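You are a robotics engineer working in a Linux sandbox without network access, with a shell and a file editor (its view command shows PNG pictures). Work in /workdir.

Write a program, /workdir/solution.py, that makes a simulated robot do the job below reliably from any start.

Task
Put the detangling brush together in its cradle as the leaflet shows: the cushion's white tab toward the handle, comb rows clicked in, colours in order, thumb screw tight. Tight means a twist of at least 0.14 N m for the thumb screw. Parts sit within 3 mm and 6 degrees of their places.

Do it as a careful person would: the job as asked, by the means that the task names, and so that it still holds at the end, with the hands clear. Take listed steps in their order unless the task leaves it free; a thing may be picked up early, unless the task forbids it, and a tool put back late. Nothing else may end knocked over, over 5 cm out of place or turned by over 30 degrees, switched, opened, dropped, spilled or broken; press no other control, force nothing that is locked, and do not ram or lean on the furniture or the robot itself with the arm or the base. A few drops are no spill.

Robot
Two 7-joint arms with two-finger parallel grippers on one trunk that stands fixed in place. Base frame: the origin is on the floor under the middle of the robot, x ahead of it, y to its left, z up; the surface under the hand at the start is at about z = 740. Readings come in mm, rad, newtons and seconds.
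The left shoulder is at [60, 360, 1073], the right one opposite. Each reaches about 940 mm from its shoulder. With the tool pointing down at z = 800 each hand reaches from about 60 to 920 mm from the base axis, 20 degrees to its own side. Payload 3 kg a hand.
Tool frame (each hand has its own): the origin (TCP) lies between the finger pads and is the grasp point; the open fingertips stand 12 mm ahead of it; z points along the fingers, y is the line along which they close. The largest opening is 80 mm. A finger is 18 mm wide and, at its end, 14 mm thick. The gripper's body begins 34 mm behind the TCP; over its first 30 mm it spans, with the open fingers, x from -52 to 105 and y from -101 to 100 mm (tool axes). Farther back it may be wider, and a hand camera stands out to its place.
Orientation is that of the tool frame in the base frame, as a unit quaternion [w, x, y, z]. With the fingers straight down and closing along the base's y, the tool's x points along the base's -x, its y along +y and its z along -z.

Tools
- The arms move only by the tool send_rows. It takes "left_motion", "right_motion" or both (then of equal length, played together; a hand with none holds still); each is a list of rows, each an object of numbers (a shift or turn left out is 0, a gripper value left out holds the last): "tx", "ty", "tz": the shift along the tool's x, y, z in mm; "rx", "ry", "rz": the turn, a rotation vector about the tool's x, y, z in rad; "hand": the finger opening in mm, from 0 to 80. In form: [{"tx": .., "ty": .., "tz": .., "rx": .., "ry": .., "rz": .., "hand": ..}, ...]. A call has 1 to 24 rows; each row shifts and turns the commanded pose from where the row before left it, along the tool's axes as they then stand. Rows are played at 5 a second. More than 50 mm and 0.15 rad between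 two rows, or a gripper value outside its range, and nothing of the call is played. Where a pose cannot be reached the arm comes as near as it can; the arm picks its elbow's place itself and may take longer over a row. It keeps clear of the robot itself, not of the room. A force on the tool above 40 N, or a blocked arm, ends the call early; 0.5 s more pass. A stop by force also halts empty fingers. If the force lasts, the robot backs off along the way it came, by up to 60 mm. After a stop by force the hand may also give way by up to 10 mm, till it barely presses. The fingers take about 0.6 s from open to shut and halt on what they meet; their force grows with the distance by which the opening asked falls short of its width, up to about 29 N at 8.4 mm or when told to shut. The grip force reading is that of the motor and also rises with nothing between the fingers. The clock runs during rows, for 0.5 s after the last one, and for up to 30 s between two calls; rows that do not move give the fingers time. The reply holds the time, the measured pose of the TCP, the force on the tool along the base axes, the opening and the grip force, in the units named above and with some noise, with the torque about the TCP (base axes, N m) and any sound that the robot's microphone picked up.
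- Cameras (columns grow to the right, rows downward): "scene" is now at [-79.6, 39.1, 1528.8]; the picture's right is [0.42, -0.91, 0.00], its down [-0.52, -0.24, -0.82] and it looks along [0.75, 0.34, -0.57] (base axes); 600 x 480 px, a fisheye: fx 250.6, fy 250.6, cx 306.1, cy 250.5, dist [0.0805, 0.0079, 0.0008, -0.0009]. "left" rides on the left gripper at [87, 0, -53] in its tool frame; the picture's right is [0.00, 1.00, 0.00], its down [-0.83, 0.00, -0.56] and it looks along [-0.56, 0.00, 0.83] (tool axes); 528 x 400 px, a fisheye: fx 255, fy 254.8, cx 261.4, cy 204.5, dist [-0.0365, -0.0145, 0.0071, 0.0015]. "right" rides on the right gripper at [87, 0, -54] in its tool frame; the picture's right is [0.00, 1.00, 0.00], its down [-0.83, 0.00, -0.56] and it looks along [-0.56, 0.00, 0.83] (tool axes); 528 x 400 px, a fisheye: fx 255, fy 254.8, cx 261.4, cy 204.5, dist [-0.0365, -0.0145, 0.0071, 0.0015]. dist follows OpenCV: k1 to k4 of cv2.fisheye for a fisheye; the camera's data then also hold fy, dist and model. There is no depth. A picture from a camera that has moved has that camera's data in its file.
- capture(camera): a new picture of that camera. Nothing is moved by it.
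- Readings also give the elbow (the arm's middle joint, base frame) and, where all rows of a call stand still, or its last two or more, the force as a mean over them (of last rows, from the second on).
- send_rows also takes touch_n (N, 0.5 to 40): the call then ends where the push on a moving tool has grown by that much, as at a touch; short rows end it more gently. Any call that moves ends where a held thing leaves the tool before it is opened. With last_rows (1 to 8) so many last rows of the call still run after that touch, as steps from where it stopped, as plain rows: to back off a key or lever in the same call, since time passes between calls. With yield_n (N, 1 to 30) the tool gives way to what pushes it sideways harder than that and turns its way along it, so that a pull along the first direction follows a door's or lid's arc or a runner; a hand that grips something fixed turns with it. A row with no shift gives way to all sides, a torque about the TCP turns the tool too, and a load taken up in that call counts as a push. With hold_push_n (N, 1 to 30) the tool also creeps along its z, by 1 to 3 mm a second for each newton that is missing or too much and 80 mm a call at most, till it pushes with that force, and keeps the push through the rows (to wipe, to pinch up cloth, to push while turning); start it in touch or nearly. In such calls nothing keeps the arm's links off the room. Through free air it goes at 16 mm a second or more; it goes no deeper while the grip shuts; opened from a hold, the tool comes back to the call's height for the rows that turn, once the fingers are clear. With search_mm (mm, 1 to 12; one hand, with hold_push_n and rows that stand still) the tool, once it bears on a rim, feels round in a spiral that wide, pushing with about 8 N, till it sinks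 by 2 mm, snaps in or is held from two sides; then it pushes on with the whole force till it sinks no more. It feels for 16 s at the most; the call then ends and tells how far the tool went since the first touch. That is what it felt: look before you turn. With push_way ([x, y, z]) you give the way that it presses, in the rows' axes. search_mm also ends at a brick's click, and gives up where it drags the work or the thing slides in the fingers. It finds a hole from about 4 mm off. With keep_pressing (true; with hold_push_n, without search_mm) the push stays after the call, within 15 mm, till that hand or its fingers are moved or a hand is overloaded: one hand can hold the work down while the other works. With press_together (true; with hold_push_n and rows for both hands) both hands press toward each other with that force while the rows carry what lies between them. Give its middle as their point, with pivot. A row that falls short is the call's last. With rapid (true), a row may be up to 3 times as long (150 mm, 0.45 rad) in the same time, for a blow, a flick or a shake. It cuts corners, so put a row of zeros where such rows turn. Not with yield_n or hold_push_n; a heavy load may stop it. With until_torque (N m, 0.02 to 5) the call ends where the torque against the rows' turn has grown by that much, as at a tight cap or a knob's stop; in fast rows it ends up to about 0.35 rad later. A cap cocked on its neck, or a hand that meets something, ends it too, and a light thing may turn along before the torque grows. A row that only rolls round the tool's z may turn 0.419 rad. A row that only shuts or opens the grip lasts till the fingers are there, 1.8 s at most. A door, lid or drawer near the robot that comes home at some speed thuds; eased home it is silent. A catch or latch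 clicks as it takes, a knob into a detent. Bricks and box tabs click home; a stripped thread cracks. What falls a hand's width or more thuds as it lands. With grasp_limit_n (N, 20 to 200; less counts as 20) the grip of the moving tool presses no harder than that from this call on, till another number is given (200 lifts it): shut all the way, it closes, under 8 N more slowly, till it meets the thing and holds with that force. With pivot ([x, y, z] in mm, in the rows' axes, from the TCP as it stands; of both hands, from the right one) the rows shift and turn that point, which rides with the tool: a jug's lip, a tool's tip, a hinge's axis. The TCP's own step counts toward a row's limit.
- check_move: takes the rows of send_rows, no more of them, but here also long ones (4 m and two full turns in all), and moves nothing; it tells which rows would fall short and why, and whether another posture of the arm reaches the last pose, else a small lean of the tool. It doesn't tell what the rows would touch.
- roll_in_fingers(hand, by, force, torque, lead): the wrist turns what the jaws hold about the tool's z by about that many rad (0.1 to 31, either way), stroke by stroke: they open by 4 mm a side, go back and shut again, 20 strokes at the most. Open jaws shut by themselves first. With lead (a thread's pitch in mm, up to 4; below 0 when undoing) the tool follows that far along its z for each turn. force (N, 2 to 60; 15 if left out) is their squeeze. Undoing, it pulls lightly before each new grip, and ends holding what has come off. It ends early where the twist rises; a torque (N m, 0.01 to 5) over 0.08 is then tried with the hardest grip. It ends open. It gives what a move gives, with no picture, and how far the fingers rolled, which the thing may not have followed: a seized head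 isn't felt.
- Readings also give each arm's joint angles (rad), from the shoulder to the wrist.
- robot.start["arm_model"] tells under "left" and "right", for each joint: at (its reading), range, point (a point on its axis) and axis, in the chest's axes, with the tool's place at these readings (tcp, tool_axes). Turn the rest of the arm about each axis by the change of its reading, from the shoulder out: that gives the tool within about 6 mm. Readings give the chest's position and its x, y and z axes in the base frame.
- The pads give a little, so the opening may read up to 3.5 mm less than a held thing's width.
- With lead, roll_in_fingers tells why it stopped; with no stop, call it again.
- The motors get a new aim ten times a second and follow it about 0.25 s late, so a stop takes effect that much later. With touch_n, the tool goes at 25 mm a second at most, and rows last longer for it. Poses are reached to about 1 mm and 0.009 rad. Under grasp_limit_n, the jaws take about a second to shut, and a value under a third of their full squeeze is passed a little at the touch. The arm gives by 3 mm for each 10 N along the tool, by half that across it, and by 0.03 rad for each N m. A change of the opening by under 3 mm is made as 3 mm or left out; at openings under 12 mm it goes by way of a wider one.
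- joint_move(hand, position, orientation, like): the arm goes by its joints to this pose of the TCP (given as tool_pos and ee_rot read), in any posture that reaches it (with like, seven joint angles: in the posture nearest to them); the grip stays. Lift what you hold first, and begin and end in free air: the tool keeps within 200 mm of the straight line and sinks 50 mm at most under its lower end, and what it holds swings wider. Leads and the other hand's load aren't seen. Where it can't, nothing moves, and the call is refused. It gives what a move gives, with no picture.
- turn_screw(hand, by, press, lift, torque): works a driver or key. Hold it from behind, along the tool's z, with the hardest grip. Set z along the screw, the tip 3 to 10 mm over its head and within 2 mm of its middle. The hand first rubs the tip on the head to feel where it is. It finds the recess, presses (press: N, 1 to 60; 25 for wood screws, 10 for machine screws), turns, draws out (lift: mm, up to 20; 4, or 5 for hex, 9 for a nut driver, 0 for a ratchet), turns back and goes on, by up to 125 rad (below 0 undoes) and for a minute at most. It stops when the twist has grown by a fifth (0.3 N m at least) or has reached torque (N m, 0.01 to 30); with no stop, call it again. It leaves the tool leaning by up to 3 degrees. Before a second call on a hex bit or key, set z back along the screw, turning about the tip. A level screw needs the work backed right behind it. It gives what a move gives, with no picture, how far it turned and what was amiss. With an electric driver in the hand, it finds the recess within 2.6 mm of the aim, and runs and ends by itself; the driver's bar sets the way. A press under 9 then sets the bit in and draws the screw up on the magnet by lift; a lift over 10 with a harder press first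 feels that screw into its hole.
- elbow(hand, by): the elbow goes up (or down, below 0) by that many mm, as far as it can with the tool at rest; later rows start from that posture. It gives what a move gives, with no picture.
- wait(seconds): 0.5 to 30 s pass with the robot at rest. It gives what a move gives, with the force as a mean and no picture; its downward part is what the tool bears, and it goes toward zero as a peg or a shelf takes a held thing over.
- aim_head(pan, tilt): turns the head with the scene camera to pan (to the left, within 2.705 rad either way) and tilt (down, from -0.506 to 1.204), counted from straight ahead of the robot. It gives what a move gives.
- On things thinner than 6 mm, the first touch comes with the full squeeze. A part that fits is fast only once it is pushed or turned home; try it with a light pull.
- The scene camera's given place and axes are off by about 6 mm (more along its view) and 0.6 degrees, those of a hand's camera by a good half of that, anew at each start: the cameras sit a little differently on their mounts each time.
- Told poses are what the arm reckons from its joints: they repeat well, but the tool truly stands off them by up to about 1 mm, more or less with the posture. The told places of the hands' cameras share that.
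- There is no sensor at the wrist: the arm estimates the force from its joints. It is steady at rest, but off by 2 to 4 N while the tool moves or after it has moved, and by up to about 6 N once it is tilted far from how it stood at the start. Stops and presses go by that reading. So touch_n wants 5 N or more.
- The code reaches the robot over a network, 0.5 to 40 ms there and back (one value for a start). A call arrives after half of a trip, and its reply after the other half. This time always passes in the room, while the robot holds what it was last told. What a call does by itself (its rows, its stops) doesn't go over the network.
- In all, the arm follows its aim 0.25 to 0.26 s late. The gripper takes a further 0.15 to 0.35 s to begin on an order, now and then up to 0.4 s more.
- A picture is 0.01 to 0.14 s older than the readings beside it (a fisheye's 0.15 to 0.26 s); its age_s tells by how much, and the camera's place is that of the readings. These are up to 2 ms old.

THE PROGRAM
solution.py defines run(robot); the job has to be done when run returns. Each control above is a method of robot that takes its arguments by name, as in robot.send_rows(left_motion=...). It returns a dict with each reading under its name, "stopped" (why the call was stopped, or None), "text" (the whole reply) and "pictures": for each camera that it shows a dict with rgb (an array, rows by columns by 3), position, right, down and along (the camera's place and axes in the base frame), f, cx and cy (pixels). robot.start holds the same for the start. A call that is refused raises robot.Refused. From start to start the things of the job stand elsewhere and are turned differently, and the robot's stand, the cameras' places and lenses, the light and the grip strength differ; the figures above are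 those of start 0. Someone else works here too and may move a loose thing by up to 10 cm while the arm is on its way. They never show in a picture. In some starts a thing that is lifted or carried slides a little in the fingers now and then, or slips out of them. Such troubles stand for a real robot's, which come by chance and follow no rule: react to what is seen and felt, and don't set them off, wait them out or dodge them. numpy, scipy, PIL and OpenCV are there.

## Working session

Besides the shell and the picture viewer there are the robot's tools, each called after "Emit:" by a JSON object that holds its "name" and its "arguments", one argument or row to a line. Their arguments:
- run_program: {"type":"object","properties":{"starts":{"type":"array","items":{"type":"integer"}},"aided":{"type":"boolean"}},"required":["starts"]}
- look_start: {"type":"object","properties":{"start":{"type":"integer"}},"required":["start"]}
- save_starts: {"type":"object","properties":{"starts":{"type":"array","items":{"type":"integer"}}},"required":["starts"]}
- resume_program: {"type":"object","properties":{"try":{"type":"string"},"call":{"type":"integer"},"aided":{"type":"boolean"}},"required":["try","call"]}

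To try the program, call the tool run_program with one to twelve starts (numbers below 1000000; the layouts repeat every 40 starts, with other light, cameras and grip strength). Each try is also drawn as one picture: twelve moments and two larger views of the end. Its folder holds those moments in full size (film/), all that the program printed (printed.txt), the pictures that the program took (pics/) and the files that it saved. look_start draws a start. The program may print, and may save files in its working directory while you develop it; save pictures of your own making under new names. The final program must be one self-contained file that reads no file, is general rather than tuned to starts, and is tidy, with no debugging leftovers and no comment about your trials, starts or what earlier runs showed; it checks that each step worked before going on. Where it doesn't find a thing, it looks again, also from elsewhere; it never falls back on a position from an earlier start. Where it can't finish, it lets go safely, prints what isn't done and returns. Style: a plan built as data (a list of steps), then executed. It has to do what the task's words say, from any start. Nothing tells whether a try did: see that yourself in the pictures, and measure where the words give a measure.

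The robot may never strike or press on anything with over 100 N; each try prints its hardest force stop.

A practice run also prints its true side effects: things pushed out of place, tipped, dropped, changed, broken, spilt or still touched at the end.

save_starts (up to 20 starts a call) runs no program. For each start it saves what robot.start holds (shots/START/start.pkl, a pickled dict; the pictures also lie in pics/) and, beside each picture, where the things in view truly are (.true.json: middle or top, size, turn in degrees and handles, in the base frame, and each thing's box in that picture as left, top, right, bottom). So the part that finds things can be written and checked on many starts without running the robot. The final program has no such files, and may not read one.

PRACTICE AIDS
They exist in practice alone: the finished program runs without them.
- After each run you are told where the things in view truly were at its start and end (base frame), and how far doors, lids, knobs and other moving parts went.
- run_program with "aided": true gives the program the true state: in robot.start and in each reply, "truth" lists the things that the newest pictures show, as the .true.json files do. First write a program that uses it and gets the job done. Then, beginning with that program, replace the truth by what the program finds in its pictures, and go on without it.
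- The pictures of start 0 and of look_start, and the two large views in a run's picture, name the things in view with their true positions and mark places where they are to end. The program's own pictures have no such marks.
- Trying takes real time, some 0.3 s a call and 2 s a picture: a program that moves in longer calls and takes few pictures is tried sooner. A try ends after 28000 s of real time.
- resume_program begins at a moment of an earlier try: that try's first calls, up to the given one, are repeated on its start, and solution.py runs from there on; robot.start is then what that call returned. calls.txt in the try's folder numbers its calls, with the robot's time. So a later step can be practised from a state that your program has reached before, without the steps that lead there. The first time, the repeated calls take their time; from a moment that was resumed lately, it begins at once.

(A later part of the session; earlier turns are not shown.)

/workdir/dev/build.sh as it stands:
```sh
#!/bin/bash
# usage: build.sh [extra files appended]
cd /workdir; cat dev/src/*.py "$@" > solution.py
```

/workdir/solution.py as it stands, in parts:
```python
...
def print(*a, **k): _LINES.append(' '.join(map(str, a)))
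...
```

```bash
cd /workdir; cut -c1-190 runs/046_start193/trace.txt | head -40; grep -v '^[# ]' runs/046_start193/trace.txt | cut -c1-160
```

```text
#0 t457 seek orange row
   #4 seek -> orange row [ 770.8 -423.2  744.4] r0/0 ov 0.83 sup 0.87 nv1 err [ 1.8 -0.2  0.4] ttilt 90
   #13 inspect -> orange row [ 770.7 -423.2  744.4] r0/0 ov 0.80 sup 0.71 nv2 err [ 1.7 -0.2  0.4] ttilt 90
#13 t473 approach shift right w32.5 m5.0 lean 0 orange row [ 770.7 -423.2  744.4] r0/0 ov 0.80 sup 0.71 nv2 err [ 1.7 -0.2  0.4] ttilt 90
   #17 approach -> REPLAN orange row LOST true [769.0, -423.0, 744.0]
#17 t481 seek orange row
   #21 seek -> orange row [ 770.9 -423.4  744.4] r0/0 ov 0.87 sup 0.82 nv1 err [ 1.9 -0.4  0.4] ttilt 90
   #30 inspect -> orange row [ 770.9 -423.2  744.4] r0/0 ov 0.81 sup 0.71 nv2 err [ 1.9 -0.2  0.4] ttilt 90
#30 t504 approach shift right w32.5 m5.0 lean 0 orange row [ 770.9 -423.2  744.4] r0/0 ov 0.81 sup 0.71 nv2 err [ 1.9 -0.2  0.4] ttilt 90
   #36 pick -> op 32.4
#42 t532 approach tip right w36.5 m5.0 lean 51 orange row [ 471.8 -261.3  744.4] r0/0  err [-0.2 -0.3  0.4] ttilt 90
   #51 pick -> op 36.1
#58 t556 approach fit right w36.5 m5.0 lean 0 orange row [ 471.8 -261.3  756.6] r1/0  err [-0.2  0.7 -0.4] ttilt 0
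   #67 pick -> op 36.0
   #71 sight: inhand [-0.73  1.05 -0.06] [-0.   1.4 -0.1] back [ 0.17 -0.11] seat [-0.37  0.41] home [ 641.3 -117.1  783.1]
   #75 sight: inhand [-0.7  -0.04  0.02] [-0.2  0.2  0.1] back [-0.13  0.32] seat [-0.21  0.49] home [ 641.2 -117.6  783.1]
      #77 send_rows {'touch_n': 6.0} [641.7, -117.2, 784.6] F [-1.2, 0.9, 2.4] op 36.0 ['stopped in row 15 (right hand): TOUCH']
      #78 send_rows {'hold_push_n': 24.0} [642.3, -116.8, 783.2] F [-8.9, -1.5, 24.3] op 36.0 ['heard: snap']
   #83 sits -> True orange row [ 643.1 -114.7  776.6] r1/0  err [ 1.1  0.3 -0.4] ttilt 0
   #93 inspect -> yellow row [ 820.4 -198.9  744.4] r0/0 ov 0.91 sup 0.79 nv2 err [1.4 0.1 0.4] ttilt 90
#93 t600 approach shift right w36.5 m5.0 lean 0 yellow row [ 820.4 -198.9  744.4] r0/0 ov 0.91 sup 0.79 nv2 err [1.4 0.1 0.4] ttilt 90
   #102 pick -> op 36.1
#108 t629 approach tip right w36.5 m5.0 lean 51 yellow row [ 472.7 -261.1  744.4] r0/0  err [-1.3  0.9  0.4] ttilt 90
   #115 pick -> op 36.1
      #120 send_rows {'touch_n': 6.0} [473.0, -272.1, 757.6] F [-0.6, 0.1, 1.4] op 36.1 ['stopped in row 13 (right hand): TOUCH']
#122 t650 approach fit right w36.5 m5.0 lean 0 yellow row [ 472.7 -261.1  756.6] r1/0  err [-0.3  0.9 -0.4] ttilt 0
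   #131 pick -> op 36.0
   sight: slid [-0.9  1.1  4.7]
click the yellow comb row in: the yellow row has slid in the fingers
#135 t666 lay_back op 36.0 held True
#144 t685 approach fit right w36.5 m5.0 lean 0 yellow row [ 472.7 -261.1  756.6] r1/0  err [ 0.7  0.9 -0.4] ttilt 0
   #152 pick -> op 36.0
   #156 sight: inhand [-0.36  0.22  0.05] [ 0.4  1.7 -0.1] back [-0.32 -0.24] seat [-0.39  0.45] home [ 642.5 -133.7  783.2]
   #160 sight: inhand [ 0.53  0.42 -0.79] [-0.   0.5 -0.3] back [0.14 0.38] seat [-0.32  0.51] home [ 642.2 -132.6  782.5]
      #162 send_rows {'touch_n': 6.0} [642.3, -133.1, 784.7] F [0.4, -0.3, 1.2] op 36.0 ['stopped in row 16 (right hand): TOUCH']
      #163 send_rows {'hold_push_n': 24.0} [642.4, -133.2, 783.3] F [-8.8, -4.0, 24.2] op 36.0 ['heard: snap']
   #168 sits -> True yellow row [ 641.8 -130.9  776.6] r1/0  err [ 1.8  0.1 -0.4] ttilt 0
   #178 inspect -> green row [712.6  37.9 744.4] r0/0 ov 0.95 sup 0.79 nv2 err [ 0.6 -0.1  0.4] ttilt 90
#178 t735 approach shift right w36.5 m5.0 lean 0 green row [712.6  37.9 744.4] r0/0 ov 0.95 sup 0.79 nv2 err [ 0.6 -0.1  0.4] ttilt 90
   #185 pick -> op 36.1
click the yellow comb row in: the yellow row has slid in the fingers
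The brush is together and its screw is tight.
END calls 497 t 1468 cpu 67
```

```bash
cd /workdir && dev/build.sh && cp solution.py dev/final_d.py && cp -r dev/src dev/src_v11 && python3 - <<'EOF'
import ast, re
src = open('/workdir/solution.py').read()
ast.parse(src)
lines = src.split('\n')
print(len(lines), 'lines; too long:', [i + 1 for i, l in enumerate(lines) if len(l) > 120])
print('suspect words:', [(i + 1, l.strip()) for i, l in enumerate(lines) if re.search(r'truth|open\(|pickle|debug|TODO|start \d|earlier run', l)])
names = set(re.findall(r'\b[A-Za-z_][A-Za-z_0-9]*\b', src))
print('used once:', sorted(n for n in {x.name for x in ast.walk(ast.parse(src)) if isinstance(x, (ast.FunctionDef, ast.ClassDef))} | set(re.findall(r'\b[A-Z][A-Z_]{2,}\b', src)) if len(re.findall(r'\b' + n + r'\b', src)) < 2))
EOF
python3 -m pyflakes solution.py 2>&1 | head; grep -n "print(" solution.py
```

```text
1866 lines; too long: []
suspect words: []
used once: ['BORDER_CONSTANT', 'BORDER_REPLICATE', 'INTER_LINEAR', 'MORPH_CLOSE']
python3.13: No module named pyflakes
1830:            print(f'{words}: {trouble}')
1863:            print('Not done: ' + '; '.join(words for words, *_ in PLAN[number:]))
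1865:    print('The brush is together and its screw is tight.')
```

Emit:
{"name": "run_program", "arguments": {
  "starts": [194,195,196,197,198,199,200,201,202,203,204,205]
}}

```text
start 194: the program ran to its end; ended at 1396 s after 690 calls; force stops 0; side effects: none; picture: runs/047_start194/film.png
truly, at the start (base frame, mm): brush cushion middle [550.0, 178.0, 746.0], turned 162.0 degrees; brush frame middle [729.0, 135.0, 744.0], turned -13.0 degrees; red comb row middle [644.0, 218.0, 744.0], turned -23.0 degrees; orange comb row middle [697.0, -271.0, 744.0], turned 161.0 degrees; yellow comb row middle [816.0, -165.0, 744.0], turned 164.0 degrees; green comb row middle [716.0, 9.0, 744.0], turned -91.0 degrees; blue comb row middle [556.0, -29.0, 744.0], turned 117.0 degrees; thumb screw middle [717.0, -192.0, 751.0], turned -65.0 degrees; hair towel middle [751.0, 389.0, 761.0], its own corners [[828.0, 465.0, 743.0], [760.0, 408.0, 743.0], [613.0, 443.0, 778.0], [716.0, 267.0, 746.0]], 28% lying open; brush back middle [641.0, -38.0, 755.0], turned -90.0 degrees; thumb nut middle [616.0, -322.0, 747.0], turned -90.0 degrees; thumb nut middle [676.0, -322.0, 747.0], turned -90.0 degrees; crank middle [773.0, -313.0, 759.0], turned -5.0 degrees; mill stand middle [681.0, -452.0, 810.0], turned -90.0 degrees
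truly, at the end (base frame, mm): brush cushion middle [641.0, 15.0, 763.0], turned -90.0 degrees; brush frame middle [640.0, 5.0, 766.0], turned -91.0 degrees; red comb row middle [641.0, 50.0, 777.0], turned -90.0 degrees; orange comb row middle [641.0, 34.0, 777.0], turned -90.0 degrees; yellow comb row middle [641.0, 18.0, 777.0], turned -89.0 degrees; green comb row middle [641.0, 2.0, 777.0], turned -90.0 degrees; blue comb row middle [641.0, -14.0, 777.0], turned -90.0 degrees; thumb screw middle [641.0, -46.0, 769.0], turned -160.0 degrees; thumb nut middle [616.0, -322.0, 747.0], turned -90.0 degrees; coarse sieve middle [616.0, -602.0, 753.0], turned -90.0 degrees; mill stand middle [681.0, -452.0, 810.0], turned -90.0 degrees
set the thumb screw in its hole: the thumb screw did not go home
The brush is together and its screw is tight.

start 195: the program ran to its end; ended at 1311 s after 648 calls; force stops 0; side effects: none; picture: runs/047_start195/film.png
truly, at the start (base frame, mm): brush cushion middle [613.0, 184.0, 746.0], turned 87.0 degrees; brush frame middle [795.0, 170.0, 744.0], turned -145.0 degrees; red comb row middle [838.0, -164.0, 744.0], turned -124.0 degrees; orange comb row middle [837.0, -84.0, 744.0], turned -57.0 degrees; yellow comb row middle [687.0, 205.0, 744.0], turned 112.0 degrees; green comb row middle [802.0, 4.0, 745.0], turned -5.0 degrees; blue comb row middle [540.0, 116.0, 744.0], turned 50.0 degrees; thumb screw middle [622.0, -199.0, 751.0], turned 0.0 degrees; brush back middle [641.0, -38.0, 755.0], turned -90.0 degrees; thumb nut middle [616.0, -322.0, 747.0], turned -90.0 degrees; hair towel middle [752.0, 389.0, 761.0], its own corners [[828.0, 465.0, 743.0], [760.0, 408.0, 743.0], [613.0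, 443.0, 778.0], [716.0, 266.0, 746.0]], 28% lying open; thumb nut middle [676.0, -322.0, 747.0], turned -90.0 degrees; crank middle [773.0, -314.0, 759.0], turned -5.0 degrees
truly, at the end (base frame, mm): brush cushion middle [642.0, 16.0, 763.0], turned -90.0 degrees; brush frame middle [642.0, 6.0, 766.0], turned -91.0 degrees; red comb row middle [642.0, 50.0, 777.0], turned -90.0 degrees; orange comb row middle [642.0, 34.0, 777.0], turned -91.0 degrees; yellow comb row middle [642.0, 18.0, 777.0], turned -91.0 degrees; green comb row middle [642.0, 2.0, 777.0], turned -90.0 degrees; blue comb row middle [642.0, -14.0, 777.0], turned -89.0 degrees; thumb screw middle [642.0, -45.0, 769.0], turned -98.0 degrees; thumb nut middle [616.0, -322.0, 747.0], turned -90.0 degrees; coarse sieve middle [616.0, -602.0, 753.0], turned -90.0 degrees; mill stand middle [681.0, -452.0, 810.0], turned -90.0 degrees
The brush is together and its screw is tight.

start 196: the program ran to its end; ended at 1327 s after 649 calls; force stops 0; side effects: none; picture: runs/047_start196/film.png
truly, at the start (base frame, mm): brush cushion middle [440.0, 215.0, 746.0], turned -86.0 degrees; brush frame middle [729.0, 225.0, 744.0], turned 0.0 degrees; red comb row middle [708.0, 160.0, 744.0], turned 83.0 degrees; orange comb row middle [573.0, 225.0, 744.0], turned 173.0 degrees; yellow comb row middle [790.0, -160.0, 744.0], turned -166.0 degrees; green comb row middle [634.0, 227.0, 744.0], turned -132.0 degrees; blue comb row middle [778.0, 111.0, 744.0], turned -73.0 degrees; thumb screw middle [693.0, 26.0, 755.0], turned 71.0 degrees; thumb nut middle [626.0, -272.0, 747.0], turned -90.0 degrees; crank middle [723.0, -263.0, 759.0], turned -5.0 degrees; thumb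 nut middle [566.0, -272.0, 747.0], turned -90.0 degrees; mill stand middle [631.0, -402.0, 810.0], turned -90.0 degrees; brush back middle [591.0, 12.0, 755.0], turned -90.0 degrees; bridge bar middle [746.0, -402.0, 745.0], turned -87.0 degrees; hair towel middle [701.0, 439.0, 761.0], its own corners [[778.0, 515.0, 743.0], [710.0, 458.0, 743.0], [563.0, 493.0, 778.0], [666.0, 317.0, 746.0]], 28% lying open; catch cup middle [746.0, -552.0, 769.0], turned -90.0 degrees
truly, at the end (base frame, mm): brush cushion middle [592.0, 65.0, 763.0], turned -91.0 degrees; brush frame middle [591.0, 55.0, 766.0], turned -91.0 degrees; red comb row middle [592.0, 100.0, 777.0], turned -91.0 degrees; orange comb row middle [592.0, 84.0, 777.0], turned -91.0 degrees; yellow comb row middle [592.0, 68.0, 777.0], turned -92.0 degrees; green comb row middle [591.0, 52.0, 777.0], turned -91.0 degrees; blue comb row middle [591.0, 36.0, 777.0], turned -91.0 degrees; thumb screw middle [591.0, 4.0, 769.0], turned -120.0 degrees; coarse sieve middle [566.0, -552.0, 753.0], turned -90.0 degrees; mill stand middle [631.0, -402.0, 810.0], turned -90.0 degrees; thumb nut middle [566.0, -272.0, 747.0], turned -90.0 degrees; fine sieve middle [656.0, -552.0, 753.0], turned -90.0 degrees; thumb nut middle [626.0, -272.0, 747.0], turned -90.0 degrees
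The brush is together and its screw is tight.

start 197: the program ran to its end; ended at 1029 s after 583 calls; force stops 0; side effects: none; picture: runs/047_start197/film.png
truly, at the start (base frame, mm): brush cushion middle [631.0, 69.0, 746.0], turned -52.0 degrees; brush frame middle [755.0, 78.0, 744.0], turned 122.0 degrees; red comb row middle [405.0, 78.0, 744.0], turned 135.0 degrees; orange comb row middle [782.0, -102.0, 744.0], turned 24.0 degrees; yellow comb row middle [725.0, -236.0, 744.0], turned -132.0 degrees; green comb row middle [644.0, -296.0, 744.0], turned 60.0 degrees; blue comb row middle [753.0, -312.0, 744.0], turned -154.0 degrees; thumb screw middle [747.0, -176.0, 751.0], turned 171.0 degrees; thumb nut middle [566.0, -422.0, 747.0], turned -90.0 degrees; thumb nut middle [626.0, -422.0, 747.0], turned -90.0 degrees; crank middle [723.0, -413.0, 759.0], turned -5.0 degrees; mill stand middle [631.0, -552.0, 810.0], turned -90.0 degrees; brush back middle [591.0, -138.0, 755.0], turned -90.0 degrees; hair towel middle [702.0, 289.0, 761.0], its own corners [[778.0, 365.0, 743.0], [710.0, 308.0, 743.0], [563.0, 343.0, 778.0], [666.0, 167.0, 746.0]], 28% lying open; bridge bar middle [746.0, -552.0, 745.0], turned -87.0 degrees; coarse sieve middle [566.0, -702.0, 753.0], turned -90.0 degrees
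truly, at the end (base frame, mm): brush cushion middle [430.0, -252.0, 746.0], turned -94.0 degrees; brush frame middle [755.0, 78.0, 744.0], turned 122.0 degrees; red comb row middle [422.0, -219.0, 756.0], turned 135.0 degrees; orange comb row middle [782.0, -102.0, 744.0], turned 24.0 degrees; yellow comb row middle [725.0, -236.0, 744.0], turned -132.0 degrees; green comb row middle [644.0, -296.0, 744.0], turned 60.0 degrees; blue comb row middle [753.0, -312.0, 744.0], turned -154.0 degrees; thumb screw middle [747.0, -176.0, 751.0], turned 171.0 degrees; thumb nut middle [566.0, -422.0, 747.0], turned -90.0 degrees; thumb nut middle [626.0, -422.0, 747.0], turned -90.0 degrees; mill stand middle [631.0, -552.0, 810.0], turned -90.0 degrees
click the red comb row in: the red row has slid in the fingers
click the red comb row in: the red row has slid in the fingers
click the red comb row in: the red row did not click in
click the red comb row in: the fingers did not close on the red row as expected
click the red comb row in: the right arm was stopped: stopped in row 7 (right hand): the force on the tool changed by as much as was asked; the commanded pose now lies on the row's line, as far along as the tool got
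click the red comb row in: the red row has slid in the fingers
click the red comb row in: the fingers did not close on the red row as expected
click the red comb row in: the red row did not click in
click the red comb row in: the red row did not click in
click the red comb row in: the red row did not click in
click the red comb row in: the right arm was stopped: stopped in row 1 (right hand): the force on the tool changed by as much as was asked; the commanded pose now lies on the row's line, as far along as the tool got
click the red comb row in: the right arm was stopped: stopped in row 7 (right hand): the force on the tool changed by as much as was asked; the commanded pose now lies on the row's line, as far along as the tool got
Not done: click the red comb row in; click the orange comb row in; click the yellow comb row in; click the green comb row in; click the blue comb row in; lay the frame on; set the thumb screw in its hole; tighten the thumb screw; keep the comb rows clicked in; look the brush over; take the hands away

start 198: the program ran to its end; ended at 1323 s after 644 calls; force stops 0; side effects: none; picture: runs/047_start198/film.png
truly, at the start (base frame, mm): brush cushion middle [585.0, 131.0, 746.0], turned 130.0 degrees; brush frame middle [716.0, 155.0, 744.0], turned 1.0 degrees; red comb row middle [752.0, -130.0, 745.0], turned -15.0 degrees; orange comb row middle [588.0, -243.0, 744.0], turned 49.0 degrees; yellow comb row middle [770.0, 53.0, 744.0], turned -9.0 degrees; green comb row middle [463.0, 48.0, 744.0], turned -164.0 degrees; blue comb row middle [808.0, 120.0, 744.0], turned -10.0 degrees; thumb screw middle [763.0, -200.0, 751.0], turned 140.0 degrees; thumb nut middle [566.0, -372.0, 747.0], turned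 -90.0 degrees; brush back middle [591.0, -88.0, 755.0], turned -90.0 degrees; thumb nut middle [626.0, -372.0, 747.0], turned -90.0 degrees; crank middle [723.0, -363.0, 759.0], turned -5.0 degrees; mill stand middle [631.0, -502.0, 810.0], turned -90.0 degrees; hair towel middle [701.0, 339.0, 761.0], its own corners [[778.0, 415.0, 743.0], [710.0, 358.0, 743.0], [563.0, 393.0, 778.0], [666.0, 217.0, 746.0]], 28% lying open; bridge bar middle [746.0, -502.0, 745.0], turned -87.0 degrees
truly, at the end (base frame, mm): brush cushion middle [590.0, -35.0, 763.0], turned -90.0 degrees; brush frame middle [590.0, -45.0, 766.0], turned -90.0 degrees; red comb row middle [590.0, -1.0, 777.0], turned -90.0 degrees; orange comb row middle [590.0, -17.0, 777.0], turned -89.0 degrees; yellow comb row middle [590.0, -33.0, 777.0], turned -91.0 degrees; green comb row middle [590.0, -49.0, 777.0], turned -90.0 degrees; blue comb row middle [590.0, -65.0, 777.0], turned -90.0 degrees; thumb screw middle [591.0, -96.0, 769.0], turned -132.0 degrees; thumb nut middle [566.0, -372.0, 747.0], turned -90.0 degrees; mill stand middle [631.0, -502.0, 810.0], turned -90.0 degrees; thumb nut middle [626.0, -372.0, 747.0], turned -90.0 degrees; coarse sieve middle [566.0, -652.0, 753.0], turned -90.0 degrees
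The brush is together and its screw is tight.

start 199: the program ran to its end; ended at 1395 s after 666 calls; force stops 0; side effects: none; picture: runs/047_start199/film.png
truly, at the start (base frame, mm): brush cushion middle [636.0, 184.0, 746.0], turned 88.0 degrees; brush frame middle [772.0, 143.0, 744.0], turned 5.0 degrees; red comb row middle [584.0, -9.0, 747.0], turned 162.0 degrees; orange comb row middle [830.0, -31.0, 744.0], turned 65.0 degrees; yellow comb row middle [778.0, 147.0, 744.0], turned 95.0 degrees; green comb row middle [438.0, 38.0, 744.0], turned -99.0 degrees; blue comb row middle [743.0, 220.0, 744.0], turned 35.0 degrees; thumb screw middle [814.0, -192.0, 751.0], turned -109.0 degrees; hair towel middle [752.0, 389.0, 761.0], its own corners [[828.0, 465.0, 743.0], [760.0, 408.0, 743.0], [613.0, 443.0, 778.0], [716.0, 266.0, 746.0]], 28% lying open; brush back middle [641.0, -38.0, 755.0], turned -90.0 degrees; thumb nut middle [676.0, -322.0, 747.0], turned -90.0 degrees; thumb nut middle [616.0, -322.0, 747.0], turned -90.0 degrees; crank middle [773.0, -314.0, 759.0], turned -5.0 degrees; leaflet middle [972.0, 27.0, 873.0], turned -92.0 degrees; mini blender base middle [789.0, 597.0, 782.0], turned -90.0 degrees
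truly, at the end (base frame, mm): brush cushion middle [641.0, 15.0, 763.0], turned -90.0 degrees; brush frame middle [641.0, 5.0, 766.0], turned -90.0 degrees; red comb row middle [641.0, 50.0, 777.0], turned -90.0 degrees; orange comb row middle [641.0, 34.0, 777.0], turned -90.0 degrees; yellow comb row middle [641.0, 18.0, 777.0], turned -91.0 degrees; green comb row middle [641.0, 2.0, 777.0], turned -90.0 degrees; blue comb row middle [641.0, -14.0, 777.0], turned -90.0 degrees; thumb screw middle [641.0, -46.0, 769.0], turned -109.0 degrees; thumb nut middle [616.0, -322.0, 747.0], turned -90.0 degrees; coarse sieve middle [616.0, -602.0, 753.0], turned -90.0 degrees; mill stand middle [681.0, -452.0, 810.0], turned -90.0 degrees
put the cushion in, tab toward the handle: the right arm was stopped: stopped in row 6 (right hand): the held thing left the tool; the commanded pose is now the measured one
The brush is together and its screw is tight.

start 200: the program ran to its end; ended at 1417 s after 715 calls; force stops 0; side effects: none; picture: runs/047_start200/film.png
truly, at the start (base frame, mm): brush cushion middle [453.0, 118.0, 746.0], turned -83.0 degrees; brush frame middle [675.0, 88.0, 744.0], turned -16.0 degrees; red comb row middle [778.0, -87.0, 744.0], turned -62.0 degrees; orange comb row middle [764.0, 175.0, 744.0], turned -84.0 degrees; yellow comb row middle [664.0, 178.0, 744.0], turned 69.0 degrees; green comb row middle [755.0, -263.0, 744.0], turned -103.0 degrees; blue comb row middle [663.0, -33.0, 744.0], turned -61.0 degrees; thumb screw middle [767.0, -190.0, 751.0], turned -171.0 degrees; hair towel middle [701.0, 339.0, 761.0], its own corners [[778.0, 415.0, 743.0], [710.0, 358.0, 743.0], [563.0, 393.0, 778.0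], [666.0, 217.0, 746.0]], 28% lying open; thumb nut middle [566.0, -372.0, 747.0], turned -90.0 degrees; thumb nut middle [626.0, -372.0, 747.0], turned -90.0 degrees; brush back middle [591.0, -88.0, 755.0], turned -90.0 degrees; crank middle [723.0, -363.0, 759.0], turned -5.0 degrees; mini blender base middle [739.0, 547.0, 782.0], turned -90.0 degrees; mill stand middle [631.0, -502.0, 810.0], turned -90.0 degrees; bridge bar middle [746.0, -502.0, 745.0], turned -87.0 degrees
truly, at the end (base frame, mm): brush cushion middle [590.0, -35.0, 763.0], turned -90.0 degrees; brush frame middle [590.0, -46.0, 766.0], turned -90.0 degrees; red comb row middle [590.0, -1.0, 777.0], turned -90.0 degrees; orange comb row middle [590.0, -17.0, 777.0], turned -90.0 degrees; yellow comb row middle [590.0, -33.0, 777.0], turned -89.0 degrees; green comb row middle [590.0, -49.0, 777.0], turned -91.0 degrees; blue comb row middle [590.0, -65.0, 777.0], turned -90.0 degrees; thumb screw middle [591.0, -96.0, 769.0], turned -102.0 degrees; thumb nut middle [566.0, -372.0, 747.0], turned -90.0 degrees; mill stand middle [631.0, -502.0, 810.0], turned -90.0 degrees; thumb nut middle [626.0, -372.0, 747.0], turned -90.0 degrees; coarse sieve middle [566.0, -652.0, 753.0], turned -90.0 degrees
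click the blue comb row in: the fingers did not close on the blue row as expected
click the blue comb row in: the left arm was stopped: stopped in row 7 (left hand): the held thing left the tool; the commanded pose is now the measured one
The brush is together and its screw is tight.

start 201: the program ran to its end; ended at 1437 s after 721 calls; force stops 0; side effects: none; picture: runs/047_start201/film.png
truly, at the start (base frame, mm): brush cushion middle [576.0, -7.0, 746.0], turned -156.0 degrees; brush frame middle [798.0, 57.0, 744.0], turned 168.0 degrees; red comb row middle [721.0, -270.0, 745.0], turned -82.0 degrees; orange comb row middle [840.0, -385.0, 744.0], turned -100.0 degrees; yellow comb row middle [683.0, -11.0, 744.0], turned -141.0 degrees; green comb row middle [682.0, 66.0, 744.0], turned 122.0 degrees; blue comb row middle [604.0, -346.0, 744.0], turned -91.0 degrees; thumb screw middle [712.0, -117.0, 754.0], turned -157.0 degrees; thumb nut middle [616.0, -472.0, 747.0], turned -90.0 degrees; thumb nut middle [676.0, -472.0, 747.0], turned -90.0 degrees; mill stand middle [681.0, -602.0, 810.0], turned -90.0 degrees; brush back middle [641.0, -188.0, 755.0], turned -90.0 degrees; crank middle [773.0, -463.0, 759.0], turned -5.0 degrees
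truly, at the end (base frame, mm): brush cushion middle [642.0, -133.0, 763.0], turned -90.0 degrees; brush frame middle [643.0, -143.0, 766.0], turned -90.0 degrees; red comb row middle [642.0, -99.0, 777.0], turned -91.0 degrees; orange comb row middle [642.0, -115.0, 777.0], turned -90.0 degrees; yellow comb row middle [642.0, -131.0, 777.0], turned -90.0 degrees; green comb row middle [642.0, -147.0, 777.0], turned -90.0 degrees; blue comb row middle [642.0, -163.0, 777.0], turned -90.0 degrees; thumb screw middle [642.0, -195.0, 769.0], turned 12.0 degrees; thumb nut middle [616.0, -472.0, 747.0], turned -90.0 degrees; thumb nut middle [676.0, -472.0, 747.0], turned -90.0 degrees
click the red comb row in: the red row has slid in the fingers
click the orange comb row in: the orange row has slid in the fingers
click the orange comb row in: the orange row has slid in the fingers
The brush is together and its screw is tight.

start 202: the program ran to its end; ended at 1329 s after 657 calls; force stops 0; side effects: none; picture: runs/047_start202/film.png
truly, at the start (base frame, mm): brush cushion middle [471.0, 33.0, 746.0], turned 148.0 degrees; brush frame middle [647.0, 121.0, 744.0], turned -9.0 degrees; red comb row middle [587.0, -254.0, 744.0], turned 30.0 degrees; orange comb row middle [741.0, -251.0, 744.0], turned -175.0 degrees; yellow comb row middle [772.0, 148.0, 744.0], turned -171.0 degrees; green comb row middle [628.0, 127.0, 747.0], turned -147.0 degrees; blue comb row middle [659.0, -151.0, 744.0], turned -163.0 degrees; thumb screw middle [783.0, 1.0, 751.0], turned -97.0 degrees; thumb nut middle [566.0, -372.0, 747.0], turned -90.0 degrees; brush back middle [591.0, -88.0, 755.0], turned -90.0 degrees; thumb nut middle [626.0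, -372.0, 747.0], turned -90.0 degrees; hair towel middle [701.0, 339.0, 761.0], its own corners [[778.0, 415.0, 743.0], [710.0, 358.0, 743.0], [563.0, 393.0, 778.0], [666.0, 217.0, 746.0]], 28% lying open; crank middle [723.0, -363.0, 759.0], turned -5.0 degrees; mill stand middle [631.0, -502.0, 810.0], turned -90.0 degrees; leaflet middle [926.0, -33.0, 873.0], turned -90.0 degrees
truly, at the end (base frame, mm): brush cushion middle [592.0, -34.0, 763.0], turned -90.0 degrees; brush frame middle [592.0, -44.0, 766.0], turned -90.0 degrees; red comb row middle [592.0, 0.0, 777.0], turned -90.0 degrees; orange comb row middle [592.0, -16.0, 777.0], turned -91.0 degrees; yellow comb row middle [592.0, -32.0, 777.0], turned -90.0 degrees; green comb row middle [592.0, -48.0, 777.0], turned -91.0 degrees; blue comb row middle [591.0, -64.0, 777.0], turned -92.0 degrees; thumb screw middle [591.0, -96.0, 769.0], turned -115.0 degrees; thumb nut middle [566.0, -372.0, 747.0], turned -90.0 degrees; mill stand middle [631.0, -502.0, 810.0], turned -90.0 degrees; thumb nut middle [626.0, -372.0, 747.0], turned -90.0 degrees; coarse sieve middle [566.0, -652.0, 753.0], turned -90.0 degrees
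The brush is together and its screw is tight.

start 203: the program ran to its end; ended at 1304 s after 646 calls; force stops 0; side effects: none; picture: runs/047_start203/film.png
truly, at the start (base frame, mm): brush cushion middle [671.0, 39.0, 746.0], turned 80.0 degrees; brush frame middle [785.0, 58.0, 744.0], turned 10.0 degrees; red comb row middle [823.0, -224.0, 744.0], turned 123.0 degrees; orange comb row middle [715.0, -323.0, 744.0], turned 87.0 degrees; yellow comb row middle [520.0, 64.0, 744.0], turned 76.0 degrees; green comb row middle [590.0, 90.0, 744.0], turned 129.0 degrees; blue comb row middle [499.0, -30.0, 744.0], turned 104.0 degrees; thumb screw middle [770.0, -144.0, 755.0], turned -102.0 degrees; hair towel middle [752.0, 289.0, 761.0], its own corners [[828.0, 365.0, 743.0], [760.0, 308.0, 743.0], [613.0, 343.0, 778.0], [716.0, 167.0, 746.0]], 28% lying open; thumb nut middle [616.0, -422.0, 747.0], turned -90.0 degrees; thumb nut middle [676.0, -422.0, 747.0], turned -90.0 degrees; brush back middle [641.0, -138.0, 755.0], turned -90.0 degrees; crank middle [773.0, -413.0, 759.0], turned -5.0 degrees; mill stand middle [681.0, -552.0, 810.0], turned -90.0 degrees; mini blender base middle [789.0, 497.0, 782.0], turned -90.0 degrees; bridge bar middle [796.0, -552.0, 745.0], turned -87.0 degrees
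truly, at the end (base frame, mm): brush cushion middle [642.0, -83.0, 763.0], turned -90.0 degrees; brush frame middle [643.0, -93.0, 766.0], turned -90.0 degrees; red comb row middle [642.0, -49.0, 777.0], turned -90.0 degrees; orange comb row middle [642.0, -65.0, 777.0], turned -90.0 degrees; yellow comb row middle [642.0, -81.0, 777.0], turned -91.0 degrees; green comb row middle [642.0, -97.0, 777.0], turned -90.0 degrees; blue comb row middle [642.0, -113.0, 777.0], turned -90.0 degrees; thumb screw middle [642.0, -145.0, 769.0], turned -130.0 degrees; thumb nut middle [616.0, -422.0, 747.0], turned -90.0 degrees; thumb nut middle [676.0, -422.0, 747.0], turned -90.0 degrees
The brush is together and its screw is tight.

start 204: the program ran to its end; ended at 1254 s after 630 calls; force stops 0; side effects: none; picture: runs/047_start204/film.png
truly, at the start (base frame, mm): brush cushion middle [416.0, -30.0, 746.0], turned -177.0 degrees; brush frame middle [700.0, 157.0, 744.0], turned 2.0 degrees; red comb row middle [724.0, -268.0, 744.0], turned 172.0 degrees; orange comb row middle [622.0, -282.0, 744.0], turned 139.0 degrees; yellow comb row middle [580.0, 102.0, 744.0], turned -17.0 degrees; green comb row middle [737.0, 79.0, 744.0], turned -30.0 degrees; blue comb row middle [455.0, 143.0, 744.0], turned 42.0 degrees; thumb screw middle [777.0, -52.0, 751.0], turned 10.0 degrees; thumb nut middle [566.0, -372.0, 747.0], turned -90.0 degrees; hair towel middle [702.0, 339.0, 761.0], its own corners [[778.0, 415.0, 743.0], [710.0, 358.0, 743.0], [563.0, 393.0, 778.0], [666.0, 216.0, 746.0]], 28% lying open; thumb nut middle [626.0, -372.0, 747.0], turned -90.0 degrees; brush back middle [591.0, -88.0, 755.0], turned -90.0 degrees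; crank middle [723.0, -364.0, 759.0], turned -5.0 degrees; mill stand middle [631.0, -502.0, 810.0], turned -90.0 degrees; leaflet middle [924.0, -24.0, 873.0], turned -93.0 degrees; bridge bar middle [746.0, -502.0, 745.0], turned -87.0 degrees
truly, at the end (base frame, mm): brush cushion middle [592.0, -34.0, 763.0], turned -90.0 degrees; brush frame middle [592.0, -44.0, 766.0], turned -90.0 degrees; red comb row middle [592.0, 0.0, 777.0], turned -90.0 degrees; orange comb row middle [592.0, -16.0, 777.0], turned -90.0 degrees; yellow comb row middle [592.0, -32.0, 777.0], turned -91.0 degrees; green comb row middle [592.0, -48.0, 777.0], turned -90.0 degrees; blue comb row middle [592.0, -64.0, 777.0], turned -91.0 degrees; thumb screw middle [591.0, -95.0, 769.0], turned -97.0 degrees; thumb nut middle [566.0, -372.0, 747.0], turned -90.0 degrees; mill stand middle [631.0, -502.0, 810.0], turned -90.0 degrees; thumb nut middle [626.0, -372.0, 747.0], turned -90.0 degrees; coarse sieve middle [566.0, -652.0, 753.0], turned -90.0 degrees
The brush is together and its screw is tight.

start 205: the program ran to its end; ended at 1326 s after 636 calls; force stops 0; side effects: none; picture: runs/047_start205/film.png
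truly, at the start (base frame, mm): brush cushion middle [404.0, 174.0, 746.0], turned -143.0 degrees; brush frame middle [678.0, 206.0, 744.0], turned -1.0 degrees; red comb row middle [692.0, -199.0, 744.0], turned 35.0 degrees; orange comb row middle [644.0, 32.0, 748.0], turned -15.0 degrees; yellow comb row middle [740.0, 153.0, 744.0], turned 59.0 degrees; green comb row middle [751.0, -24.0, 747.0], turned 0.0 degrees; blue comb row middle [701.0, 275.0, 744.0], turned 158.0 degrees; thumb screw middle [690.0, -71.0, 751.0], turned -170.0 degrees; thumb nut middle [566.0, -272.0, 747.0], turned -90.0 degrees; thumb nut middle [626.0, -272.0, 747.0], turned -90.0 degrees; crank middle [723.0, -263.0, 759.0], turned -5.0 degrees; brush back middle [591.0, 12.0, 755.0], turned -90.0 degrees; mill stand middle [631.0, -402.0, 810.0], turned -90.0 degrees; hair towel middle [701.0, 439.0, 761.0], its own corners [[778.0, 515.0, 743.0], [710.0, 458.0, 743.0], [563.0, 493.0, 778.0], [666.0, 317.0, 746.0]], 28% lying open; bridge bar middle [746.0, -402.0, 745.0], turned -87.0 degrees; coarse sieve middle [566.0, -552.0, 753.0], turned -90.0 degrees
truly, at the end (base frame, mm): brush cushion middle [592.0, 67.0, 763.0], turned -90.0 degrees; brush frame middle [593.0, 57.0, 766.0], turned -90.0 degrees; red comb row middle [592.0, 101.0, 777.0], turned -89.0 degrees; orange comb row middle [592.0, 85.0, 777.0], turned -90.0 degrees; yellow comb row middle [592.0, 69.0, 777.0], turned -90.0 degrees; green comb row middle [592.0, 53.0, 777.0], turned -90.0 degrees; blue comb row middle [592.0, 37.0, 777.0], turned -90.0 degrees; thumb screw middle [592.0, 5.0, 769.0], turned -99.0 degrees; coarse sieve middle [566.0, -552.0, 753.0], turned -90.0 degrees; mill stand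 middle [631.0, -402.0, 810.0], turned -90.0 degrees; thumb nut middle [566.0, -272.0, 747.0], turned -90.0 degrees; fine sieve middle [656.0, -552.0, 753.0], turned -90.0 degrees; thumb nut middle [626.0, -272.0, 747.0], turned -90.0 degrees
The brush is together and its screw is tight.
```

View /workdir/runs/047_start197/film.png

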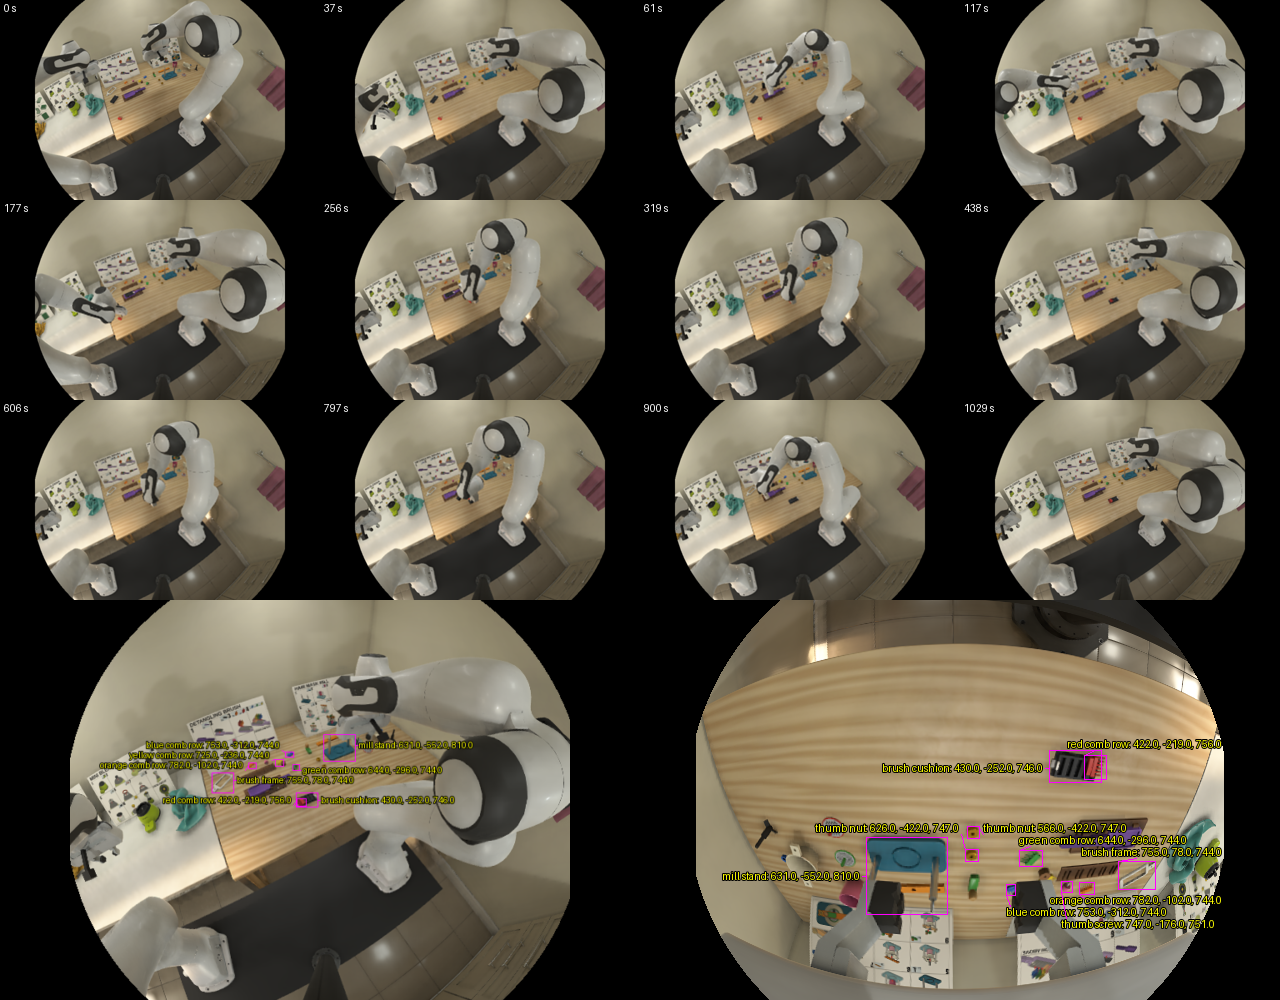

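```bash
cd /workdir; ls runs/047_start197/pics | tr '\n' ' '; cat dev/mosaic.py; cat dev/ends.py
```

```text
000_left.json 000_left.png 000_right.json 000_right.png 000_scene.json 000_scene.png 001_right.json 001_right.png 002_left.json 002_left.png 010_left.json 010_left.png 015_left.json 015_left.png 018_left.json 018_left.png 022_left.json 022_left.png 025_left.json 025_left.png 029_left.json 029_left.png 032_left.json 032_left.png 036_left.json 036_left.png 046_right.json 046_right.png 051_right.json 051_right.png 054_right.json 054_right.png 058_right.json 058_right.png 061_right.json 061_right.png 065_right.json 065_right.png 068_right.json 068_right.png 072_right.json 072_right.png 087_left.json 087_left.png 093_left.json 093_left.png 102_right.json 102_right.png 111_right.json 111_right.png 116_right.json 116_right.png 125_right.json 125_right.png 132_left.json 132_left.png 135_left.json 135_left.png 144_right.json 144_right.png 163_right.json 163_right.png 180_right.json 180_right.png 189_right.json 189_right.png 204_right.json 204_right.png 212_right.json 212_right.png 227_right.json 227_right.png 235_right.json 235_right.png 240_right.json 240_right.png 260_right.json 260_right.png 264_right.json 264_right.png 269_right.json 269_right.png 275_right.json 275_right.png 290_right.json 290_right.png 293_right.json 293_right.png 306_right.json 306_right.png 309_right.json 309_right.png 316_left.json 316_left.png 335_right.json 335_right.png 338_right.json 338_right.png 348_right.json 348_right.png 351_right.json 351_right.png 354_right.json 354_right.png 370_right.json 370_right.png 375_right.json 375_right.png 385_right.json 385_right.png 398_right.json 398_right.png 412_right.json 412_right.png 415_right.json 415_right.png 419_right.json 419_right.png 428_right.json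 428_right.png 432_right.json 432_right.png 453_right.json 453_right.png 458_right.json 458_right.png 476_right.json 476_right.png 481_right.json 481_right.png 490_right.json 490_right.png 494_right.json 494_right.png 515_right.json 515_right.png 520_right.json 520_right.png 538_right.json 538_right.png 543_right.json 543_right.png 551_right.json 551_right.png 555_right.json 555_right.png 576_right.json 576_right.png 584_left.json 584_left.png 589_left.json 589_left.png 606_right.json 606_right.png 627_right.json 627_right.png 630_right.json 630_right.png import sys,cv2,numpy as np
out=sys.argv[1]; cols=int(sys.argv[2]); sc=float(sys.argv[3])
ims=[cv2.imread(f) for f in sys.argv[4:]]
ims=[cv2.resize(i,None,fx=sc,fy=sc,interpolation=cv2.INTER_CUBIC if sc>1 else cv2.INTER_AREA) for i in ims]
h=max(i.shape[0] for i in ims); w=max(i.shape[1] for i in ims)
rows=(len(ims)+cols-1)//cols
M=np.zeros((rows*h,cols*w,3),np.uint8)
for k,i in enumerate(ims):
    M[k//cols*h:k//cols*h+i.shape[0],k%cols*w:k%cols*w+i.shape[1]]=i
    cv2.putText(M,sys.argv[4+k].split('/')[-1][:24],(k%cols*w+3,k//cols*h+14),0,0.45,(0,255,255),1)
cv2.imwrite(out,M)
import glob,sys,os,cv2,numpy as np
ims=[]
for d in sorted(glob.glob(f'/workdir/runs/{sys.argv[1]}_start*')):
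    f=max(glob.glob(d+'/pics/*.png'),key=lambda f:int(os.path.basename(f).split('_')[0]))
    im=cv2.imread(f)[90:290,150:380]; im=cv2.resize(im,None,fx=1.6,fy=1.6,interpolation=cv2.INTER_CUBIC)
    cv2.putText(im,d.split('start')[-1],(4,18),0,0.6,(255,255,255),2); ims.append(im)
while len(ims)%4: ims.append(ims[0]*0)
cv2.imwrite('/workdir/pics/ends.png',np.vstack([np.hstack(ims[i:i+4]) for i in range(0,len(ims),4)]))
```

```bash
cd /workdir && P=runs/047_start197/pics; ./py dev/mosaic.py pics/m.png 4 0.75 $P/{125,163,180,189,204,212,227,235,240,260,264,269}_right.png; sed -n 186,275p runs/047_start197/calls.txt | tr '\n' ';'
```

```text
186 308.1 s send_rows;187 309.6 s send_rows;188 310.8 s send_rows;189 311.9 s send_rows;190 315.0 s send_rows;191 315.7 s joint_move;192 319.2 s send_rows;193 320.1 s send_rows;194 321.0 s send_rows;195 321.0 s capture;196 323.3 s send_rows;197 325.2 s send_rows;198 327.1 s send_rows;199 328.9 s send_rows;200 330.1 s send_rows;201 331.8 s send_rows;202 332.7 s send_rows;203 332.7 s capture;204 333.8 s send_rows;205 336.3 s send_rows;206 337.2 s send_rows;207 337.2 s capture;208 338.2 s send_rows;209 341.6 s send_rows;210 344.6 s send_rows;211 346.4 s send_rows;212 347.6 s send_rows;213 348.7 s send_rows;214 349.8 s send_rows;215 352.3 s send_rows;216 354.2 s send_rows;217 356.9 s send_rows;218 359.1 s send_rows;219 360.2 s send_rows;220 361.4 s send_rows;221 364.4 s send_rows;222 365.4 s joint_move;223 368.9 s send_rows;224 369.8 s send_rows;225 370.6 s send_rows;226 370.6 s capture;227 374.5 s send_rows;228 375.4 s send_rows;229 375.4 s capture;230 382.0 s send_rows;231 384.1 s send_rows;232 385.2 s send_rows;233 386.1 s send_rows;234 386.1 s capture;235 393.6 s send_rows;236 394.3 s send_rows;237 395.4 s send_rows;238 396.3 s send_rows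;239 396.3 s capture;240 402.8 s send_rows;241 404.7 s send_rows;242 406.4 s send_rows;243 408.8 s send_rows;244 409.7 s send_rows;245 410.8 s send_rows;246 411.5 s send_rows;247 413.7 s send_rows;248 415.2 s send_rows;249 416.3 s send_rows;250 417.7 s send_rows;251 418.6 s send_rows;252 419.5 s send_rows;253 419.5 s capture;254 422.6 s send_rows;255 423.5 s send_rows;256 423.5 s capture;257 425.8 s send_rows;258 427.6 s send_rows;259 429.6 s send_rows;260 431.6 s send_rows;261 432.7 s send_rows;262 433.8 s send_rows;263 434.9 s send_rows;264 437.8 s send_rows;265 438.7 s joint_move;266 441.3 s send_rows;267 442.2 s send_rows;268 442.2 s capture;269 446.5 s send_rows;270 447.4 s send_rows;271 447.4 s capture;272 454.3 s send_rows;273 457.4 s send_rows;274 458.8 s joint_move;275 462.9 s send_rows;
```

View /workdir/pics/m.png

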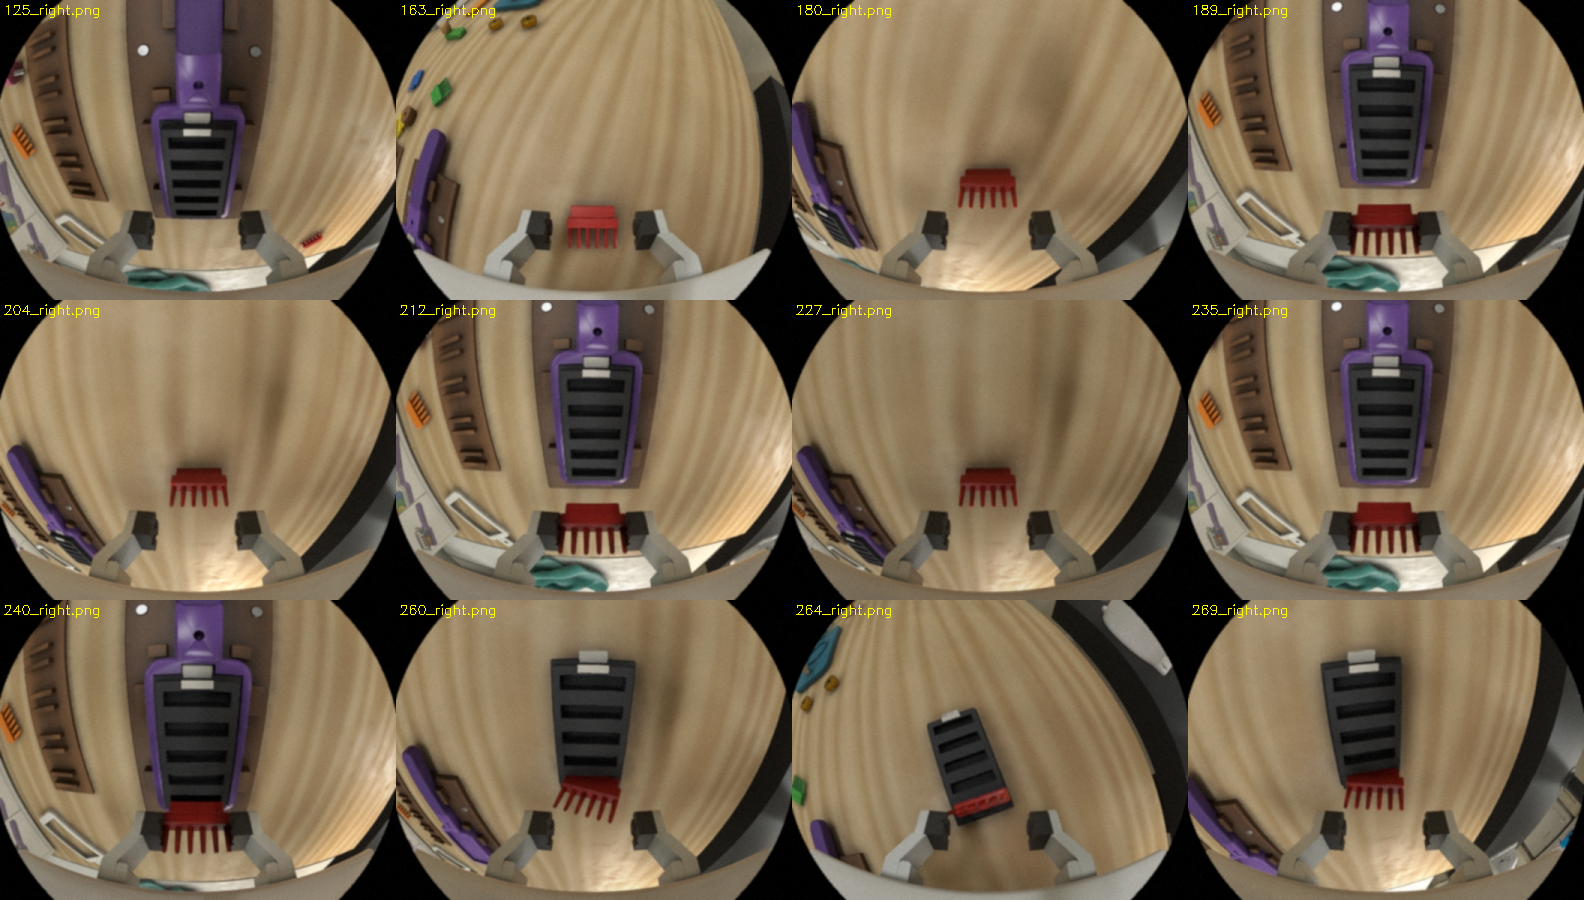

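```bash
cd /workdir && dev/build.sh dev/trace.py; P=runs/047_start197/pics; ./py dev/mosaic.py pics/m.png 3 1.0 $P/{189,212,235,240}_right.png runs/047_start195/pics/$(ls runs/047_start195/pics | grep png | sed -n 36p) runs/047_start195/pics/$(ls runs/047_start195/pics | grep png | sed -n 37p)
```

```text
(no output)
```

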